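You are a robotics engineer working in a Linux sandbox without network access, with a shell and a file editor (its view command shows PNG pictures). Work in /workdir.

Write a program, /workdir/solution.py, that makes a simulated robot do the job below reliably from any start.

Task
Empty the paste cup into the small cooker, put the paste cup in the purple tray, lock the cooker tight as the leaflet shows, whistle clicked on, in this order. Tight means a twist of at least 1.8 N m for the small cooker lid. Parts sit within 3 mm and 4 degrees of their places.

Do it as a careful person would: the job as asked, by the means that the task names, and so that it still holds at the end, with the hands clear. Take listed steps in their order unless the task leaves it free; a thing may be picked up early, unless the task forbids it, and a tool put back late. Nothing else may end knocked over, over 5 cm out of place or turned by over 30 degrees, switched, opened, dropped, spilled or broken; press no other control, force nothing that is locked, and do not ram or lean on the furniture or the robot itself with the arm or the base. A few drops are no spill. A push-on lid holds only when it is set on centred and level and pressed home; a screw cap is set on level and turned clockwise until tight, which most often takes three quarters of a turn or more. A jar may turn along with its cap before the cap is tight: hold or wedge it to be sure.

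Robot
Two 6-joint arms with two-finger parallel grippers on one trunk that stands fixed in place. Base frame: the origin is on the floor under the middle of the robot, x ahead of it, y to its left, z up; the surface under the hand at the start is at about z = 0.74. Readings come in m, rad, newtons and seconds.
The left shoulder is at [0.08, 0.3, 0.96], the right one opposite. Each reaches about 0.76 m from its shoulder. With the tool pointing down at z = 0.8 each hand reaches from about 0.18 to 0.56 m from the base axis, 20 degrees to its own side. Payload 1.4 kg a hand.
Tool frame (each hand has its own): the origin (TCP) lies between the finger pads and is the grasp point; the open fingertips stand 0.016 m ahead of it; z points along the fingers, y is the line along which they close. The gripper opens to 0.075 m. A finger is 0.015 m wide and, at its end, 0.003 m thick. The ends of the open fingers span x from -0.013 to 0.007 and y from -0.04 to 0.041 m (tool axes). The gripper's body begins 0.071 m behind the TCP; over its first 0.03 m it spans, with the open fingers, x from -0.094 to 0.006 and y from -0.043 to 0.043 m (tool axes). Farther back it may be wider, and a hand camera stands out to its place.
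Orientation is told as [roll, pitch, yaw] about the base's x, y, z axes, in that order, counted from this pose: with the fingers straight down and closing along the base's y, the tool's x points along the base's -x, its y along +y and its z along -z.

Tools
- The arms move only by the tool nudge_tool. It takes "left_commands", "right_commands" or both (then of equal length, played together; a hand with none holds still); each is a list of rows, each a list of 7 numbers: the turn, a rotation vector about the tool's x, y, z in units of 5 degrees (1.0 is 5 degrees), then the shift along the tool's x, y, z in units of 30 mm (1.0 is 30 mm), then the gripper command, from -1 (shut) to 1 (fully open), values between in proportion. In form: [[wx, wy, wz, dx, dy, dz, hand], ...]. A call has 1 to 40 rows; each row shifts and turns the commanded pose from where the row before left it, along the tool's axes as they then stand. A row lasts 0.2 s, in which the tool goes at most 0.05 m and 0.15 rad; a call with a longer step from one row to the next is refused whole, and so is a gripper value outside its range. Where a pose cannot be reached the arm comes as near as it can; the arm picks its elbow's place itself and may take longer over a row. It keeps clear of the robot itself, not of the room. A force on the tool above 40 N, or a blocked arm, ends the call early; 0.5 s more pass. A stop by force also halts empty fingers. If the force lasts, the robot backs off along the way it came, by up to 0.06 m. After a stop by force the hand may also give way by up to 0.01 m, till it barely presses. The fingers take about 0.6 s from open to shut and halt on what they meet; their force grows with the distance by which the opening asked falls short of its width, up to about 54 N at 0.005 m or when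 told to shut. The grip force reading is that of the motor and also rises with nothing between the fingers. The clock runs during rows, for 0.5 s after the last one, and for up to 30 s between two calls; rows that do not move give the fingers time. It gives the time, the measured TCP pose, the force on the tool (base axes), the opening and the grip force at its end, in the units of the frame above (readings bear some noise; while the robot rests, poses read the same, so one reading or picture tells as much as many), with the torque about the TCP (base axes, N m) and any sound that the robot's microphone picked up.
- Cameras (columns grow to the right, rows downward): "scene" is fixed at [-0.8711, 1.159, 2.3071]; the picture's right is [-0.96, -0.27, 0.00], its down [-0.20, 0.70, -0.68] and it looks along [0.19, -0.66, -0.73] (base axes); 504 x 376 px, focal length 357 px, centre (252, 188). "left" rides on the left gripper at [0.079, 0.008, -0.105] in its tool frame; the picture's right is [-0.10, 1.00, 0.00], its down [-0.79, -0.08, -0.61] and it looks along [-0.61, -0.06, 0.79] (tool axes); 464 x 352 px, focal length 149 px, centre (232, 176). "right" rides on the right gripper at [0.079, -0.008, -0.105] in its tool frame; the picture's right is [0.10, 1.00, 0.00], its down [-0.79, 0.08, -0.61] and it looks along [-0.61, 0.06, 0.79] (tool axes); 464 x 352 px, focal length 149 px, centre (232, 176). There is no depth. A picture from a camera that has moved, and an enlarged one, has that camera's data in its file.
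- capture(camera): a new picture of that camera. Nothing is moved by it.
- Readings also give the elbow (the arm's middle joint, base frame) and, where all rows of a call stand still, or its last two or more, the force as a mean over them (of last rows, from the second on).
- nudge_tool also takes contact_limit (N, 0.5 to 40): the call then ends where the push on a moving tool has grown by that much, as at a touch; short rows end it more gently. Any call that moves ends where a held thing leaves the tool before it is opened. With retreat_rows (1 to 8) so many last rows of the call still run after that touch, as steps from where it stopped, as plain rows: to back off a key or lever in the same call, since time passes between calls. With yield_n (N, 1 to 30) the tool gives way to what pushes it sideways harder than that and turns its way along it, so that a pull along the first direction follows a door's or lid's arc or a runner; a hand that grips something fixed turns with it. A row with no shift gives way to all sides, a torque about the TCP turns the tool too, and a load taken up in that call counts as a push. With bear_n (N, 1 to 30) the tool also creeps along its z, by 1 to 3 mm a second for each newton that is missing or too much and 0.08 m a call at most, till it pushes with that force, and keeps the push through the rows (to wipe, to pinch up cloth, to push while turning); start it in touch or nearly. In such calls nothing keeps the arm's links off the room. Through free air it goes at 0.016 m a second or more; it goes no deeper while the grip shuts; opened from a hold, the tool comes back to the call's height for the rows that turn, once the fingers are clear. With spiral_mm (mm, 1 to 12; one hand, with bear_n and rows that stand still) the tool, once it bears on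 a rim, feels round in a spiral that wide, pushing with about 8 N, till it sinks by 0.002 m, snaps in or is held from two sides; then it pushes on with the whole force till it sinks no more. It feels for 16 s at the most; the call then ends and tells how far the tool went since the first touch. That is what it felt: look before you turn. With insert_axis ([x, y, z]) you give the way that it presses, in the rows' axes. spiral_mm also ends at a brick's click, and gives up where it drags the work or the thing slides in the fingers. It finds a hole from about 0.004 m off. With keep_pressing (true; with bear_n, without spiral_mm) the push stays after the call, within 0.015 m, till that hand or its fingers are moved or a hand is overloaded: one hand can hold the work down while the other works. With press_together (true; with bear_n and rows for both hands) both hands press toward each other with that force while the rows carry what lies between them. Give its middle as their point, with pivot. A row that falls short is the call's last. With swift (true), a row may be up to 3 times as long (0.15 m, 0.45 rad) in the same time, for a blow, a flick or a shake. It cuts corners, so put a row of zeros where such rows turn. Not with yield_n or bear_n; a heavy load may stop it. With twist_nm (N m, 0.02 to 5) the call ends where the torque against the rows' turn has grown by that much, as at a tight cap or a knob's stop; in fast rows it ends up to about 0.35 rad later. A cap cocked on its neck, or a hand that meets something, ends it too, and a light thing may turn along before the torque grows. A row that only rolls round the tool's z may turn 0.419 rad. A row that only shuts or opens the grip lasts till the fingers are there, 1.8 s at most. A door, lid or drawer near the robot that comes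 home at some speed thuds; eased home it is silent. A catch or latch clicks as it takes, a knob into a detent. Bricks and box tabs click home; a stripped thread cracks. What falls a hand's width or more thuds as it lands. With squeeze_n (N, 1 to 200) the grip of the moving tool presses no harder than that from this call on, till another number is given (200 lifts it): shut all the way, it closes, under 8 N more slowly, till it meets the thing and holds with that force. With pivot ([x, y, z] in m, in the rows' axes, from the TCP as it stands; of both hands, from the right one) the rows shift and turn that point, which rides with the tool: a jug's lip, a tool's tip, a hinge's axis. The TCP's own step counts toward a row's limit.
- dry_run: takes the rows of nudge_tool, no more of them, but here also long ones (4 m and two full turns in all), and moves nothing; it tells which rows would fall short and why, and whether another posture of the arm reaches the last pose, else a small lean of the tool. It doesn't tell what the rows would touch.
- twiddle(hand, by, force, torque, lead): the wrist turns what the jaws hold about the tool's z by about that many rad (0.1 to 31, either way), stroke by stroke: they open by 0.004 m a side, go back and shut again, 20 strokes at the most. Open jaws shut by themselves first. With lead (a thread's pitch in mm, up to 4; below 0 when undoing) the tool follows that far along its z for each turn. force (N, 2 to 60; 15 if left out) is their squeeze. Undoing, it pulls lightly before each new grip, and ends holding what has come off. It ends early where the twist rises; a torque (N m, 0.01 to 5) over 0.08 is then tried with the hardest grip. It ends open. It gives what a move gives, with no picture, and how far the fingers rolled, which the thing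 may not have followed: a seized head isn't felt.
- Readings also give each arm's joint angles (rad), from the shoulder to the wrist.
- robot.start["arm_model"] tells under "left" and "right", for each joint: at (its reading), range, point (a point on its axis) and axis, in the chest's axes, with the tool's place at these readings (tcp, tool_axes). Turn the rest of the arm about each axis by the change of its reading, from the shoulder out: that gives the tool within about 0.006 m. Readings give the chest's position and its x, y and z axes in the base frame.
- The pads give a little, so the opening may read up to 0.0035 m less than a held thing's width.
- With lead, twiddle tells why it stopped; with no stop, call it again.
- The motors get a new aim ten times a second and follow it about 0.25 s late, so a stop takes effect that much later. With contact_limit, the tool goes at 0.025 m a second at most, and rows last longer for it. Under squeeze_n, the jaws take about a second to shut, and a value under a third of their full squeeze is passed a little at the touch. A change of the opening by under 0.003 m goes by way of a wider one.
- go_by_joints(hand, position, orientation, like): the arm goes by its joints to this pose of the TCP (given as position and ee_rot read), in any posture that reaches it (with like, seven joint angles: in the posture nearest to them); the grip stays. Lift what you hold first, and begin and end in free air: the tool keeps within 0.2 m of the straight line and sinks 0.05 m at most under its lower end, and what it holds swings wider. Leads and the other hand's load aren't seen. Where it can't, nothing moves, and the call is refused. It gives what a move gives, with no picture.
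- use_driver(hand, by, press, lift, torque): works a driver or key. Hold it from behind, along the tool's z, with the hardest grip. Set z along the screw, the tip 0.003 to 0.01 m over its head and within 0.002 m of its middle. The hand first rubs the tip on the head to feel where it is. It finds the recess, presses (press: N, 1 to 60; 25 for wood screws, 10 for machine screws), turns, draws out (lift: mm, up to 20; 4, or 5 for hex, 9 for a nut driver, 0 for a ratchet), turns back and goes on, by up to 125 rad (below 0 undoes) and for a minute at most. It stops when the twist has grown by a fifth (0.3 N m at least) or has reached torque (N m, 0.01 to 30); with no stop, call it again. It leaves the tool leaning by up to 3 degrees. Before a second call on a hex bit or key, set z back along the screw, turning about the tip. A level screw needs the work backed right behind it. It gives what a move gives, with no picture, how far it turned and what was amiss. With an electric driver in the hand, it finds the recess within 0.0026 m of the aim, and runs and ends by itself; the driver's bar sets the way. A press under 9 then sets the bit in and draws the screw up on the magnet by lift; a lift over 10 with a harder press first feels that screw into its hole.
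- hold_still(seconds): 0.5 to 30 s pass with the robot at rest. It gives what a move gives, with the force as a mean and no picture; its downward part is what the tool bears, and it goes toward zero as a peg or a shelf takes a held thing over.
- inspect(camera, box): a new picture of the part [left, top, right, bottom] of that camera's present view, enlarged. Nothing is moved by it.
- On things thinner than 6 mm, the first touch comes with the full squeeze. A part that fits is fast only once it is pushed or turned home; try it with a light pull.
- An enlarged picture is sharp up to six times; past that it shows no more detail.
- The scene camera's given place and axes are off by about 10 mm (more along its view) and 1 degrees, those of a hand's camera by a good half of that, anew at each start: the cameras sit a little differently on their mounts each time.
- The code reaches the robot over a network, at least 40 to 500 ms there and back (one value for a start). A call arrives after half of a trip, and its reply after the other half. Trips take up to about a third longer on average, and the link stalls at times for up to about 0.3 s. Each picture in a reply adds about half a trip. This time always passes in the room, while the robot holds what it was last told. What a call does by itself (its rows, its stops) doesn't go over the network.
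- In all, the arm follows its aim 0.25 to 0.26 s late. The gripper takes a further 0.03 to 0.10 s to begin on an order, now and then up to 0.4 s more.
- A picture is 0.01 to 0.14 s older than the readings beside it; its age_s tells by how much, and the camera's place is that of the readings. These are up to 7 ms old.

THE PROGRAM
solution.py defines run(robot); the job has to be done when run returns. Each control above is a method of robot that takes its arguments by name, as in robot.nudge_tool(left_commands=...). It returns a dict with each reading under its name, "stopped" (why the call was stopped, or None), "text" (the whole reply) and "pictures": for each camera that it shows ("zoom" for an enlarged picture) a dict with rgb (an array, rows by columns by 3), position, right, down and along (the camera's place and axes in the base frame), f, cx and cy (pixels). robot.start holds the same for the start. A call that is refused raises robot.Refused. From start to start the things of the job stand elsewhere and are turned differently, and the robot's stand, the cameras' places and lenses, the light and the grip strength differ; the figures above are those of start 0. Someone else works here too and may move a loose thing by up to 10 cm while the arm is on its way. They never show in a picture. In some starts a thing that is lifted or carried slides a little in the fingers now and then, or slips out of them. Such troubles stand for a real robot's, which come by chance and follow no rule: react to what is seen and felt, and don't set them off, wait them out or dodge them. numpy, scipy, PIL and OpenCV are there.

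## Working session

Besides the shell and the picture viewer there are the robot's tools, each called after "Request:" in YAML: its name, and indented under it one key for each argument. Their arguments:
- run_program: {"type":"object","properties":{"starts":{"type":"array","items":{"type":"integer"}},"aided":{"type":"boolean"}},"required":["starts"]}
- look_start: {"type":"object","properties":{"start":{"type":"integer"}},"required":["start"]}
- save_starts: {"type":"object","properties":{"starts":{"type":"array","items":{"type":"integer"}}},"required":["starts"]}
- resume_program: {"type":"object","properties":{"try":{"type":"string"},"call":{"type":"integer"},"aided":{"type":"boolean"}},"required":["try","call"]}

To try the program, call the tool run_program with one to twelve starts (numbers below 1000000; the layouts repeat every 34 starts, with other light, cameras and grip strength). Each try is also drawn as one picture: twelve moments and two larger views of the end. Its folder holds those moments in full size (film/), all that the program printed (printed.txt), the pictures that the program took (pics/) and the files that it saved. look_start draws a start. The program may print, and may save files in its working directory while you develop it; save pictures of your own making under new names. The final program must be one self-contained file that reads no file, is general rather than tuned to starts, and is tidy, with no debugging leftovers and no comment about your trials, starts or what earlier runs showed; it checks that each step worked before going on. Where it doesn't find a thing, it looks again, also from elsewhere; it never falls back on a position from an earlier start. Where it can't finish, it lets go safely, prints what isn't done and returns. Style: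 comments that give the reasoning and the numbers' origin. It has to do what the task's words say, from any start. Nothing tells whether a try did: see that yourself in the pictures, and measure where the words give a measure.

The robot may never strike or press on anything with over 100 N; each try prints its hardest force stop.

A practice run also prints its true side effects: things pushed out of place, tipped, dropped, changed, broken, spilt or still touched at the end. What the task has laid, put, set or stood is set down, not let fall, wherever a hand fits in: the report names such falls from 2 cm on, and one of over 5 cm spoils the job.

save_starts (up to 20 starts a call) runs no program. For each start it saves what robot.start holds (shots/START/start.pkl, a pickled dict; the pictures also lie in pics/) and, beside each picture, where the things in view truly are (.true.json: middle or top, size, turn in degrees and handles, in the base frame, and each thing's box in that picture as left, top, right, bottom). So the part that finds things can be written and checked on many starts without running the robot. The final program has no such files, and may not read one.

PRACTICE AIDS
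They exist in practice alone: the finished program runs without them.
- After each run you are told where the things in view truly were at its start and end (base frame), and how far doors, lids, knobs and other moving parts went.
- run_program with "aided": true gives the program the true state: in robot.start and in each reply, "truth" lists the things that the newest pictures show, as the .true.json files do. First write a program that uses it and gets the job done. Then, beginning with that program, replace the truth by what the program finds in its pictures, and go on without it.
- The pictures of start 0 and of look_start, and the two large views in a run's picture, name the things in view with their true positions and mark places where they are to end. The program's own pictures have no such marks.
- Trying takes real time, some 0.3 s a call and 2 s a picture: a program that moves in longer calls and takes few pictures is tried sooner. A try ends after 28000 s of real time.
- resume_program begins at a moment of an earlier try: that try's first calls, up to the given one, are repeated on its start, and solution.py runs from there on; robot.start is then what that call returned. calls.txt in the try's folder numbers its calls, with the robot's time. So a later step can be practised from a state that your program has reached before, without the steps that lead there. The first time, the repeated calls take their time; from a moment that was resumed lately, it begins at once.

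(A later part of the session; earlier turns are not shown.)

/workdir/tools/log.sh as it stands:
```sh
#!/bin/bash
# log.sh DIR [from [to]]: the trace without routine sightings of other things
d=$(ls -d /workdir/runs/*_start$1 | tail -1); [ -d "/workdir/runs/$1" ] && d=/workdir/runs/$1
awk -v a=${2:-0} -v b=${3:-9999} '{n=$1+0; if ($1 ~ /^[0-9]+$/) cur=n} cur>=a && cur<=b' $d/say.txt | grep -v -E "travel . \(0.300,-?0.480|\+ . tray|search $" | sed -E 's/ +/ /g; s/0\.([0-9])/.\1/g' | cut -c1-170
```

```bash
cd /workdir && tools/log.sh 024_start0 15 92 | grep -v -E "\+ . (lid|whistle)" | cut -c1-135; tail -1 runs/024_start0/say.txt
```

```text
 15 32.4 jaws r 0 -> 53.4
 16 35.9 straight r to(.438,-.315,.848) miss(-.8,.4,-1.7) rot(.1,.3,.2)
 17 35.9 + r cup s.3 at(.4361,-.3146,.7988) l.4 err(.1,1.4,1.8) .89/.18 !0
 17 35.9 watch right 
 18 42.3 travel l (.407,.053,.984) t55 miss(.1,.3,.3,.2,.4,-.0)
 19 42.3 + l pot s.8 at(.5564,-.1860,.7402)y149.9 l.3 err(.6,-2.0,.2)y-.1 .75/.26 .98/.95 !2
 20 49.7 travel r (.565,-.222,.911) t54 miss(-.2,-.8,1.3,-1.1,-.5,.0)
 21 49.7 + l pot s.7 at(.5561,-.1860,.7402)y149.7 l.3 err(.4,-2.0,.2)y-.3 .64/.39 .98/1.08 !4
 21 49.7 MISS l cup s.1 at(.5633,-.2269,.8628) l.7 err(-.7,2.1,1.8) 
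 32 91.5 + l pot s.6 at(.5566,-.1860,.7402)y149.8 l.3 err(.9,-2.0,.2)y-.2 .65/.30 .98/1.13 !3
 33 10.5 stow_cup
 33 10.5 fetch cup 
 33 10.5 set_down cup goal:tray
 33 10.5 bring right cup goal:tray 0
 34 10.5 + r cup s.3 at(.5657,-.2231,.8653) l.5 err(-.3,-1.1,1.3) 1.00/.22 !0
 34 10.5 watch right 
 35 105.9 travel l (.404,.121,.934) t35 miss(-.1,.1,.1,.1,.3,-.2)
 36 105.9 + l pot s.7 at(.5552,-.1833,.7402)y149.9 l.3 err(-.5,.7,.2)y-.1 .69/.24 .97/.87 !9
 37 114.1 travel r (.378,.064,.841) t54 miss(-.3,.2,-.0,.5,.2,-.4)
 38 114.1 + l cup s.3 at(.3787,.0558,.7891) l2.4 err(-2.3,-.2,2.1) 1.00/.69 !1
 39 114.1 + r cup s.3 at(.3786,.0555,.7889) l2.0 err(-2.4,-.5,2.9) 1.00/.24 !0
 40 117.5 straight r to(.378,.064,.807) miss(-.1,-.5,-2.4) rot(-.0,.7,.1)
 41 12.2 straight r to(.378,.064,.789) miss(1.3,.9,4.3) rot(.2,-.9,-.0)
 42 122.0 lean -.7 at(.3787,.0643,.7924) F(.3,-.1,2.9) 
 42 122.0 release right cup tray
 43 123.9 lean .0 at(.3789,.0644,.7926) F(-.3,-.9,2.6) 
 44 125.6 jaws r 75 -> 74.7
 45 128.7 straight r to(.378,.064,.870) miss(.4,-.2,.5) rot(-.0,-.0,-.1)
 45 128.7 locate cup
 47 139.2 travel l (.397,.043,.922) t4 miss(.1,-.2,.1,-.5,-.0,.1)
 48 139.2 + l pot s.3 at(.5543,-.1813,.7402)y15.2 l.3 err(-1.4,2.7,.2)y.2 .91/.39 1.00/1.21 !1
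 48 139.2 + l cup s1.0 at(.3779,.0654,.7440) l.0 err(-4.1,2.4,.0) .95/.90 !0
 48 139.2 + l gasket s.8 at(.5417,.1196,.7540) l.1 err(-4.3,4.6,.0) .92/.68 !1
 48 139.2 seat_gasket
 48 139.2 fetch gasket 
 48 139.2 locate gasket
 49 145.9 travel l (.480,.217,.868) t4 miss(.1,-.1,.2,-.3,-.1,-.0)
 50 145.9 + l gasket s1.0 at(.5405,.1205,.7541) l.1 err(-5.5,5.5,.1) .92/.69 !2
 50 145.9 pick right gasket 
 52 153.0 jaws r 30 -> 29.8
 53 158.6 travel r (.572,.051,.880) t37 miss(.5,.0,-.5,-.1,-.4,.1)
 54 158.6 + r gasket s.8 at(.5404,.1203,.7541) l.1 err(-5.6,5.3,.1) .85/.77 !1
 55 162.5 straight r to(.571,.050,.790) miss(2.9,.9,5.6) rot(-.2,-.8,.1)
 56 162.5 + r gasket s1.0 at(.5407,.1204,.7541) l.1 err(-5.3,5.4,.1) .94/.83 !2
 57 165.1 straight r to(.572,.050,.770) miss(-2.3,.9,-4.2) rot(-.1,.3,-.1)
 58 166.4 adjust(-.00,-.32,-.13,.00,-.50,-.00)
 59 167.7 adjust(-.00,.15,.09,.85,-.15,-.00)
 60 168.9 adjust(.00,-.50,-.22,-.22,-.12,-.00)
 61 17.2 adjust(.00,.49,.28,2.09,.23,.00)
 62 171.5 adjust(.00,-.44,-.20,-.44,.00,.00)
 62 171.5 settled (.8,1.2,.3) rot(.8,1.2,-.1)
 63 173.2 jaws r 0 -> 7.0
 64 176.1 straight r to(.573,.053,.831) miss(.6,-.6,-6.3) rot(.1,.3,-.0)
 64 176.1 bring right gasket goal:pot .008
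 65 176.1 + r gasket s.8 at(.5459,.1237,.8114) l.8 err(-6.1,7.7,4.4) .92/1.01 !17
 65 176.1 watch right 
 66 181.8 travel l (.334,.007,.986) t55 miss(-.1,-.2,.3,.4,.4,-.2)
 67 181.8 + l pot s.7 at(.5536,-.1800,.7401)y15.9 l.3 err(-2.2,4.0,.1)y.9 .77/.34 .98/1.04 !4
 67 181.8 + l gasket s.4 at(.5461,.1220,.8117) l1.3 err(-6.9,5.0,2.7) 1.00/1.00 !3
 68 187.5 travel r (.562,-.255,.911) t36 miss(.0,-.4,.3,-.0,-.2,.1)
 69 187.5 + l pot s.8 at(.5534,-.1793,.7401)y15.8 l.3 err(-2.3,4.7,.1)y.8 .76/.48 .88/.87 !1
 69 187.5 + l gasket s.9 at(.5555,-.1785,.9000) l.0 err(-1.5,4.5,1.0) .92/.81 !3
 70 187.5 + r pot s.5 at(.5533,-.1794,.7401)y15.8 l.3 err(-2.4,4.6,.1)y.8 .55/.79 !1
 70 187.5 + r gasket s.8 at(.5550,-.1776,.9004) l.2 err(-2.0,5.4,1.4) .97/.92 !1
 71 191.3 straight r to(.561,-.255,.883) miss(-2.7,-.5,.8) rot(.2,.0,-.0)
 72 192.6 adjust(.00,.12,.00,-.70,-.07,.00)
 73 193.9 adjust(.00,.00,.00,-.24,.00,.00)
 74 195.2 adjust(.00,.00,-.00,-.27,.13,.00)
 75 196.5 adjust(.00,-.00,.00,.14,.09,-.00)
 75 196.5 settled (.2,-.2,-.2) rot(.2,-.7,.0)
 76 196.5 + l pot s.7 at(.5532,-.1791,.7401)y15.9 l.3 err(-2.5,4.9,.1)y.9 .65/.46 .88/.87 !1
 76 196.5 + l gasket s.9 at(.5548,-.1796,.8694) l.5 err(-2.2,5.4,2.4) .94/.95 !2
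 77 196.5 + r pot s.5 at(.5532,-.1795,.7401)y15.8 l.3 err(-2.6,4.5,.1)y.8 .75/.65 !4
 77 196.5 + r gasket s.8 at(.5542,-.1787,.8694) l.6 err(-2.8,6.3,2.4) .96/.95 !1
 78 20.0 straight r to(.561,-.255,.868) miss(-.3,2.4,-1.2) rot(-.4,-.2,-.3)
 79 201.3 adjust(-.10,-.10,-.00,.00,-.48,-.00)
 80 202.5 adjust(.12,.25,.10,-.08,.00,.00)
 80 202.5 settled (.4,-.5,1.3) rot(.3,-.5,-.1)
 81 202.5 + l pot s.7 at(.5531,-.1791,.7401)y15.9 l.3 err(-2.7,4.9,.1)y.9 .68/.41 .90/.90 !1
 81 202.5 + l gasket s.9 at(.5538,-.1810,.8552) l.3 err(-3.2,6.0,2.2) .95/.93 !3
 82 202.5 + r pot s.4 at(.5532,-.1792,.7401)y15.8 l.3 err(-2.6,4.8,.1)y.8 .78/.56 !0
 82 202.5 + r gasket s.8 at(.5540,-.1802,.8552) l.5 err(-3.0,6.8,2.2) .99/.86 !2
 83 205.4 adjust(.09,.16,.00,-.14,.12,.00)
 84 206.7 adjust(.07,.14,.00,-.21,.00,.00)
 84 206.7 settled (-.1,.1,.4) rot(.1,-.4,-.2)
 85 206.7 + l pot s.7 at(.5531,-.1790,.7401)y15.9 l.3 err(-2.6,5.0,.1)y.9 .63/.37 .88/.86 !0
 85 206.7 + l gasket s.9 at(.5532,-.1803,.8538) l.2 err(-3.8,6.7,1.8) .94/.88 !3
 86 206.7 + r pot s.4 at(.5530,-.1783,.7401)y15.8 l.3 err(-2.7,5.7,.1)y.8 .72/.51 !5
 86 206.7 + r gasket s.8 at(.5535,-.1795,.8536) l.3 err(-3.5,7.5,1.6) .97/.84 !2
 87 209.5 adjust(.00,.07,.00,-.17,.24,.00)
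 88 21.8 adjust(.00,.00,.00,-.28,.20,.00)
 88 21.8 settled (.3,-.4,-.4) rot(-.2,-.6,-.3)
 88 21.8 press right gasket .3
 89 212.9 straight r to(.561,-.254,.860) miss(2.7,-.5,5.8) rot(.3,-1.0,-.1)
 90 214.8 lean -.3 at(.5652,-.2550,.8652) F(-1.8,-.1,3.0) 
 90 214.8 release right gasket pot
 91 216.7 lean .0 at(.5653,-.2553,.8653) F(-2.0,-.5,3.4) 
 92 219.2 jaws r 30 -> 29.9
real 705 s, 102 calls, 35 pictures {'inspect': 51, 'nudge_tool': 552, 'capture': 48} cpu 56ls: cannot access '/workdir/runs/*_start024_start0': No such file or directory
```

```bash
cd /workdir && ls && wc -l src/*.py && cat tools/build.sh tools/log.sh && cat src/00_head.py src/10_geometry.py src/20_arm.py
```

```text
dev
pics
runs
shots
solution.py
src
start0
tmp
tools
   14 src/00_head.py
   83 src/10_geometry.py
  227 src/20_arm.py
  256 src/30_things.py
  339 src/40_vision.py
  294 src/50_plan.py
  255 src/60_hands.py
  204 src/70_job.py
 1672 total
#!/bin/bash
# build.sh [harness]: joins src/ into lib.py; solution.py is that, plus a dev harness if one is named
cd /workdir; python3 - "$@" <<'P'
import glob,sys
t="\n\n\n".join(open(f).read().strip("\n") for f in sorted(glob.glob("src/*.py")))+"\n"
open("dev/lib.py","w").write(t)
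if len(sys.argv)>1:
    open("solution.py","w").write(t+("" if sys.argv[1]=="final" else "".join("\n\n"+open(f).read() for f in sys.argv[1:])))
P
#!/bin/bash
# log.sh DIR [from [to]]: the trace without routine sightings of other things
d=$(ls -d /workdir/runs/*_start$1 | tail -1); [ -d "/workdir/runs/$1" ] && d=/workdir/runs/$1
awk -v a=${2:-0} -v b=${3:-9999} '{n=$1+0; if ($1 ~ /^[0-9]+$/) cur=n} cur>=a && cur<=b' $d/say.txt | grep -v -E "travel . \(0.300,-?0.480|\+ . tray|search $" | sed -E 's/ +/ /g; s/0\.([0-9])/.\1/g' | cut -c1-170
"""Load and lock a small pressure cooker with two arms and their hand cameras."""
import itertools

import cv2
import numpy as np
from scipy.spatial.distance import cdist
from scipy.spatial.transform import Rotation

TABLE = 0.74  # height of the table top, from the robot's description
DEG = np.pi / 180


class Trouble(Exception):
    """A step did not go as planned; the caller looks again and retries."""
# ------------------------------------------------------------------ geometry
# Poses are 4 x 4 matrices; all helpers also take stacks of them.

def turn(axis, angle):
    """A rotation about the x (0), y (1) or z (2) axis."""
    angle = np.asarray(angle, float)
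    pose = np.tile(np.eye(4), angle.shape + (1, 1))
    i, j = (axis + 1) % 3, (axis + 2) % 3
    pose[..., i, i] = pose[..., j, j] = np.cos(angle)
    pose[..., j, i] = np.sin(angle)
    pose[..., i, j] = -np.sin(angle)
    return pose


def vectors(*parts):
    return np.stack(np.broadcast_arrays(*parts), -1).astype(float)


def shift(x=0.0, y=0.0, z=0.0):
    offset = vectors(x, y, z)
    pose = np.tile(np.eye(4), offset.shape[:-1] + (1, 1))
    pose[..., :3, 3] = offset
    return pose


def upright(x, y, z, yaw=0.0):
    return shift(x, y, z) @ turn(2, yaw)


def small_move(step):
    """The pose for a rotation vector and a shift, given as six numbers."""
    step = np.asarray(step, float)
    pose = shift(*np.moveaxis(step[..., 3:], -1, 0))
    pose[..., :3, :3] = Rotation.from_rotvec(step[..., :3]).as_matrix()
    return pose


def invert(pose):
    return np.linalg.inv(pose)


def difference(a, b):
    """Rotation vector and shift that lead from a to b, in a's axes."""
    step = invert(a) @ b
    return np.concatenate([Rotation.from_matrix(step[..., :3, :3]).as_rotvec(), step[..., :3, 3]], -1)


def place(pose, points):
    """Points given in the pose's frame, in its parent's frame."""
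    return points @ np.swapaxes(pose[..., :3, :3], -1, -2) + pose[..., None, :3, 3]


def origin(pose):
    return pose[..., :3, 3]


def heading(pose):
    return np.arctan2(pose[..., 1, 0], pose[..., 0, 0])


def lean(pose):
    return np.arccos(np.clip(pose[..., 2, 2], -1, 1))


def length(vector):
    return np.linalg.norm(vector, axis=-1)


def wrap(angle):
    return (angle + np.pi) % (2 * np.pi) - np.pi


def screws(axes, points):
    """Columns (spin, velocity at the base origin) for unit turns about lines."""
    return np.hstack([axes, np.cross(points, axes)]).T


DOWN = turn(1, np.pi)  # the tool's axes with the fingers straight down


def hand(x, y, z, yaw, tilt):
    """A tool pose whose fingers point `tilt` off straight down, toward `yaw`."""
    return upright(x, y, z, yaw) @ turn(1, -np.asarray(tilt)) @ DOWN
# ---------------------------------------------------------------------- arms

JOINTS = [0, 1, 3, 4, 5, 6]  # of the seven reported joints, the third is fixed
OPEN = 0.075
# How far a joint rests behind its command after a move (friction over stiffness), and its stiffness in
# N m per rad. Both come from the joints' step responses; the lag is refined while the arm works.
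LAG = np.array([0.35, 1.2, 1.0, 0.9, 0.6, 0.7]) * DEG
STIFFNESS = np.array([80.0, 80.0, 80.0, 10.0, 10.0, 10.0])


class Arm:
    """Kinematics and command state of one arm.

    Joint angles are base, shoulder, elbow, wrist pitch, wrist yaw and roll. They are always the true
    ones: the motors' readings plus `offset`, which the cameras calibrate.
    """

    def __init__(self, start, name):
        self.name = name
        self.side = 1 if name == "left" else -1
        model, chest = start["arm_model"][name], np.array(start["chest position"])
        point, axis = np.array(model["point"])[JOINTS] + chest, np.array(model["axis"])[JOINTS]
        tool = shift(*(chest + model["tcp"]))
        tool[:3, :3] = Rotation.from_matrix(np.transpose(model["tool_axes"])).as_matrix()
        wrist = point[5] + axis[5] * ((point[4] - point[5]) @ axis[5])  # where the last two axes cross
        self.base = np.r_[point[0, :2], point[1, 2]]
        self.links = length(np.diff([self.base, *point[1:4], wrist], axis=0))
        self.wrist_to_tool = (origin(tool) - wrist) @ tool[:3, :3]
        self.offset = np.zeros(6)
        # The model's readings and ranges, carried over to the angles used here.
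        self.q = self.solve(tool)
        self.sign = np.sign((self.screws()[:3].T * axis).sum(1))
        self.zero = self.q - self.sign * np.array(model["at"])[JOINTS]
        self.limits = np.sort(self.zero + self.sign * np.array(model["range"])[JOINTS].T, axis=0)
        self.limits[0, 2] = 15 * DEG  # a straighter elbow has no reach left to correct with
        self.read(start)
        self.command = self.q.copy()
        self.opening = OPEN
        self.lag = np.array([-LAG, LAG])  # moving down, moving up
        self.load = np.zeros(4)  # weight in N and its centre in tool axes
        self.travel = 0.0  # joint travel since the last calibration
        # The camera's nominal mount, from the robot's description.
        along = np.array([-0.610, -0.060 * self.side, 0.790])
        right = np.array([-0.060 * self.side, 0.610, 0.0])
        self.mount = shift(0.0792, 0.0079 * self.side, -0.1048)
        self.mount[:3, :3] = np.transpose([v / length(v) for v in (right, np.cross(along, right), along)])

    def read(self, reply):
        """Take the joints from the reported tool pose, which has finer digits than the joint readings."""
        pose = shift(*reply[self.name + "_position"])
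        pose[:3, :3] = Rotation.from_euler("xyz", reply[self.name + "_ee_rot"]).as_matrix()
        self.q = self.solve(pose @ DOWN) + self.offset
        self.width = reply[self.name + "_width"]
        self.wrench = np.r_[reply[self.name + "_wrist_torque"],
                            reply.get(self.name + "_mean force", reply[self.name + "_contact_force"])]

    def chain(self, q):
        """The tool pose, and the places of base, shoulder, elbow, wrist pitch joint and wrist centre."""
        base, shoulder, elbow, pitch, yaw, roll = np.moveaxis(q, -1, 0)
        slope = vectors(0, shoulder, shoulder + elbow, shoulder + elbow + pitch + np.pi / 2)
        out, drop = (np.cumsum(np.insert(self.links * f(slope), 0, 0, axis=-1), -1) for f in (np.cos, np.sin))
        points = self.base + vectors(out * np.cos(base)[..., None], out * np.sin(base)[..., None], -drop)
        tool = turn(2, base) @ turn(1, shoulder + elbow + pitch) @ turn(0, yaw) @ DOWN @ turn(2, roll)
        tool[..., :3, 3] = points[..., 4, :] + tool[..., :3, :3] @ self.wrist_to_tool
        return tool, points

    def tool(self, q=None):
        return self.chain(self.q if q is None else q)[0]

    def camera(self):
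        return self.tool() @ self.mount

    def solve(self, tool):
        """Joint angles for tool poses, elbow up. A pose out of reach gives a straight elbow."""
        x, y, z = np.moveaxis(origin(tool) - tool[..., :3, :3] @ self.wrist_to_tool - self.base, -1, 0)
        base = np.arctan2(y, x)
        seen = turn(2, -base) @ tool
        slope, yaw = np.arctan2(-seen[..., 0, 2], -seen[..., 2, 2]), np.arcsin(np.clip(seen[..., 1, 2], -1, 1))
        roll = heading(DOWN @ turn(0, -yaw) @ turn(1, -slope) @ seen)
        first, upper, fore, last = self.links
        out, drop = np.hypot(x, y) - first + last * np.sin(slope), -z - last * np.cos(slope)
        elbow = np.arccos(np.clip((out**2 + drop**2 - upper**2 - fore**2) / (2 * upper * fore), -1, 1))
        shoulder = np.arctan2(drop, out) - np.arctan2(fore * np.sin(elbow), upper + fore * np.cos(elbow))
        return vectors(base, shoulder, elbow, slope - shoulder - elbow, yaw, roll)

    def slack(self, q):
        """The angle by which a posture stays inside the joint ranges; negative if it does not."""
        q = q - self.offset
        return np.minimum(q - self.limits[0], self.limits[1] - q).min(-1)

    def screws(self, q=None):
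        q = self.q if q is None else q
        tool, points = self.chain(q)
        link = turn(2, q[0]) @ turn(1, q[1:4].sum())
        axes = np.array([[0, 0, 1], link[:3, 1], link[:3, 1], link[:3, 1], link[:3, 0], tool[:3, 2]])
        return screws(axes, points[[0, 1, 2, 3, 4, 4]])

    def jacobian(self, q, point):
        """The velocity of a point on the tool (tool axes) for each joint."""
        twist, at = self.screws(q), place(self.tool(q), np.array([point]))[0]
        return twist[3:] + np.cross(twist[:3].T, at).T

    def deflection(self, q, force, point):
        """How far the command must lead the joints for a point on the tool to exert a force."""
        return force @ self.jacobian(q, point) / STIFFNESS

    def sag(self, q):
        return self.deflection(q, np.array([0, 0, self.load[0]]), self.load[1:])

    def commands(self, path):
        """Commands that make the soft, sticky joints follow a path, and how each joint is driven at its end.

        A joint only moves once its command leads it by the friction lag, so the lead swings over to that
        lag as soon as the path asks for about 0.15 degrees in a new direction.
        """
        last, lead = self.q, self.command - (self.q - self.offset) - self.sag(self.q)
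        commands, driven = [], np.zeros(6)
        for q in path:
            change, last = q - last, q
            lead = lead + 14 * change
            driven = np.where(abs(change) < 1e-9, driven, (lead >= self.lag[1]) * 1.0 - (lead <= self.lag[0]))
            lead = np.clip(lead, *self.lag)
            commands.append(np.clip(q - self.offset + lead + self.sag(q), *self.limits))
        return np.array(commands), driven

    def learn(self, driven, trust):
        """After a move through free air, each driven joint shows its present lag."""
        lead = self.command - (self.q - self.offset) - self.sag(self.q)
        for row, direction in enumerate((-1, 1)):
            shown = direction * np.clip(direction * lead, 0.2 * LAG, 2.2 * LAG)
            self.lag[row] += trust * (shown - self.lag[row]) * (driven == direction)


def paced(arm, path, pace):
    """Resample a joint path into rows that start and end gently; pace 1 is about 0.2 m a second."""
    tools = arm.tool(path)
    steps = difference(tools[:-1], tools[1:])
    cost = np.max([length(steps[:, :3]) / 0.11, length(steps[:, 3:]) / 0.036,
                   abs(np.diff(path, axis=0)).max(1) / 0.14], axis=0) + 1e-9
    way = np.r_[0, np.cumsum(cost)]
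    count = int(way[-1] / pace) + 3
    speed = np.minimum(np.minimum(np.arange(count) + 1, count - np.arange(count)), 3)
    marks = np.cumsum(speed) / speed.sum() * way[-1]
    return np.transpose([np.interp(marks, way, joint) for joint in path.T])


class Motors:
    """Sends joint commands to the robot as rows and keeps the arms' readings up to date."""

    def __init__(self, robot):
        self.robot = robot
        self.arms = [Arm(robot.start, name) for name in ("left", "right")]
        self.heard = ""

    def take(self, reply):
        for arm in self.arms:
            before = arm.q
            arm.read(reply)
            arm.travel += abs(arm.q - before).max()
        self.heard += " ".join(line for line in reply["text"].splitlines() if "heard" in line)

    def send(self, commands, rest=2, stray=12 * DEG):
        """Play {arm: joint commands} together, then rest for some rows."""
        count = max(map(len, commands.values())) + rest
        poses = {}
        for arm, goals in commands.items():
            goals = np.vstack([arm.command, *goals])
            poses[arm] = arm.tool(goals[np.minimum(np.arange(count + 1), len(goals) - 1)])
            arm.command = goals[-1]
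        steps = {arm: difference(pose[:-1], pose[1:]) for arm, pose in poses.items()}
        # A row may turn 0.15 rad and go 0.05 m; longer ones are cut into equal parts.
        parts = np.max([np.maximum(length(s[:, :3]) / 0.145, length(s[:, 3:]) / 0.048) for s in steps.values()], 0)
        rows = {arm: [] for arm in steps}
        for arm, (index, n) in itertools.product(steps, enumerate(parts.astype(int) + 1)):
            spin, way = steps[arm][index, :3] / n, steps[arm][index, 3:] / n
            for part in range(n):
                along = Rotation.from_rotvec(-spin * part).apply(way)
                rows[arm].append(np.r_[spin / (5 * DEG), along / 0.03, 2 * arm.opening / OPEN - 1].tolist())
        for first in range(0, len(rows[arm]), 40):
            reply = self.robot.nudge_tool(**{a.name + "_commands": r[first:first + 40] for a, r in rows.items()})
            self.take(reply)
            if reply["stopped"]:
                self.give_up(commands, "the arm was stopped: " + reply["stopped"])
        # An arm that keeps clear of the robot falls short without a stop.
        if any(abs(arm.command - arm.q + arm.offset).max() > stray for arm in commands):
            self.give_up(commands, "the arm fell short")

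    def give_up(self, arms, why):
        for arm in arms:
            self.relax(arm)
        raise Trouble(why)

    def relax(self, arm):
        """Put the command back where the arm is; after a stop it is no longer known."""
        q = np.clip(arm.q - arm.offset, arm.limits[0] + DEG, arm.limits[1] - DEG)
        tool = arm.tool(q)
        self.take(self.robot.go_by_joints(
            hand=arm.name, position=origin(tool).tolist(),
            orientation=Rotation.from_matrix((tool @ DOWN)[:3, :3]).as_euler("xyz").tolist(),
            like=np.insert((q - arm.zero) * arm.sign, 2, 0).tolist()))
        arm.command = q

    def follow(self, paths, pace=1.0, touch=False):
        """Move along {arm: joint path}. With `touch` the arm may end in contact, which teaches nothing."""
        plans = {arm: arm.commands(paced(arm, np.vstack([arm.q, path]), pace)) for arm, path in paths.items()}
        self.send({arm: plan[0] for arm, plan in plans.items()})
        if not touch:
            for arm, (_, driven) in plans.items():
                arm.learn(driven, 1.0 if pace < 0.4 else 0.2)

    def adjust(self, arm, change):
        """Move joints by tiny angles: each must first take up its friction lag in that direction."""
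        lead = arm.command - (arm.q - arm.offset) - arm.sag(arm.q)
        lag = np.where(change > 0, np.maximum(0.9 * arm.lag[1], lead), np.minimum(0.9 * arm.lag[0], lead))
        self.send({arm: [np.clip(arm.command + (change + lag - lead) * (change != 0), *arm.limits)]})
        arm.learn(np.sign(change), 1.0)

    def lean(self, arm, load):
        """Change the upward force that the arm exerts (N, and its point in tool axes), in a few even steps."""
        before, arm.load = arm.sag(arm.q), load
        goal = np.clip(arm.command + arm.sag(arm.q) - before, *arm.limits)
        self.send({arm: np.linspace(arm.command, goal, 5)[1:]})

    def jaws(self, arm, opening):
        if opening != arm.opening:
            arm.opening = opening
            self.send({arm: [arm.command]}, rest=3)
```

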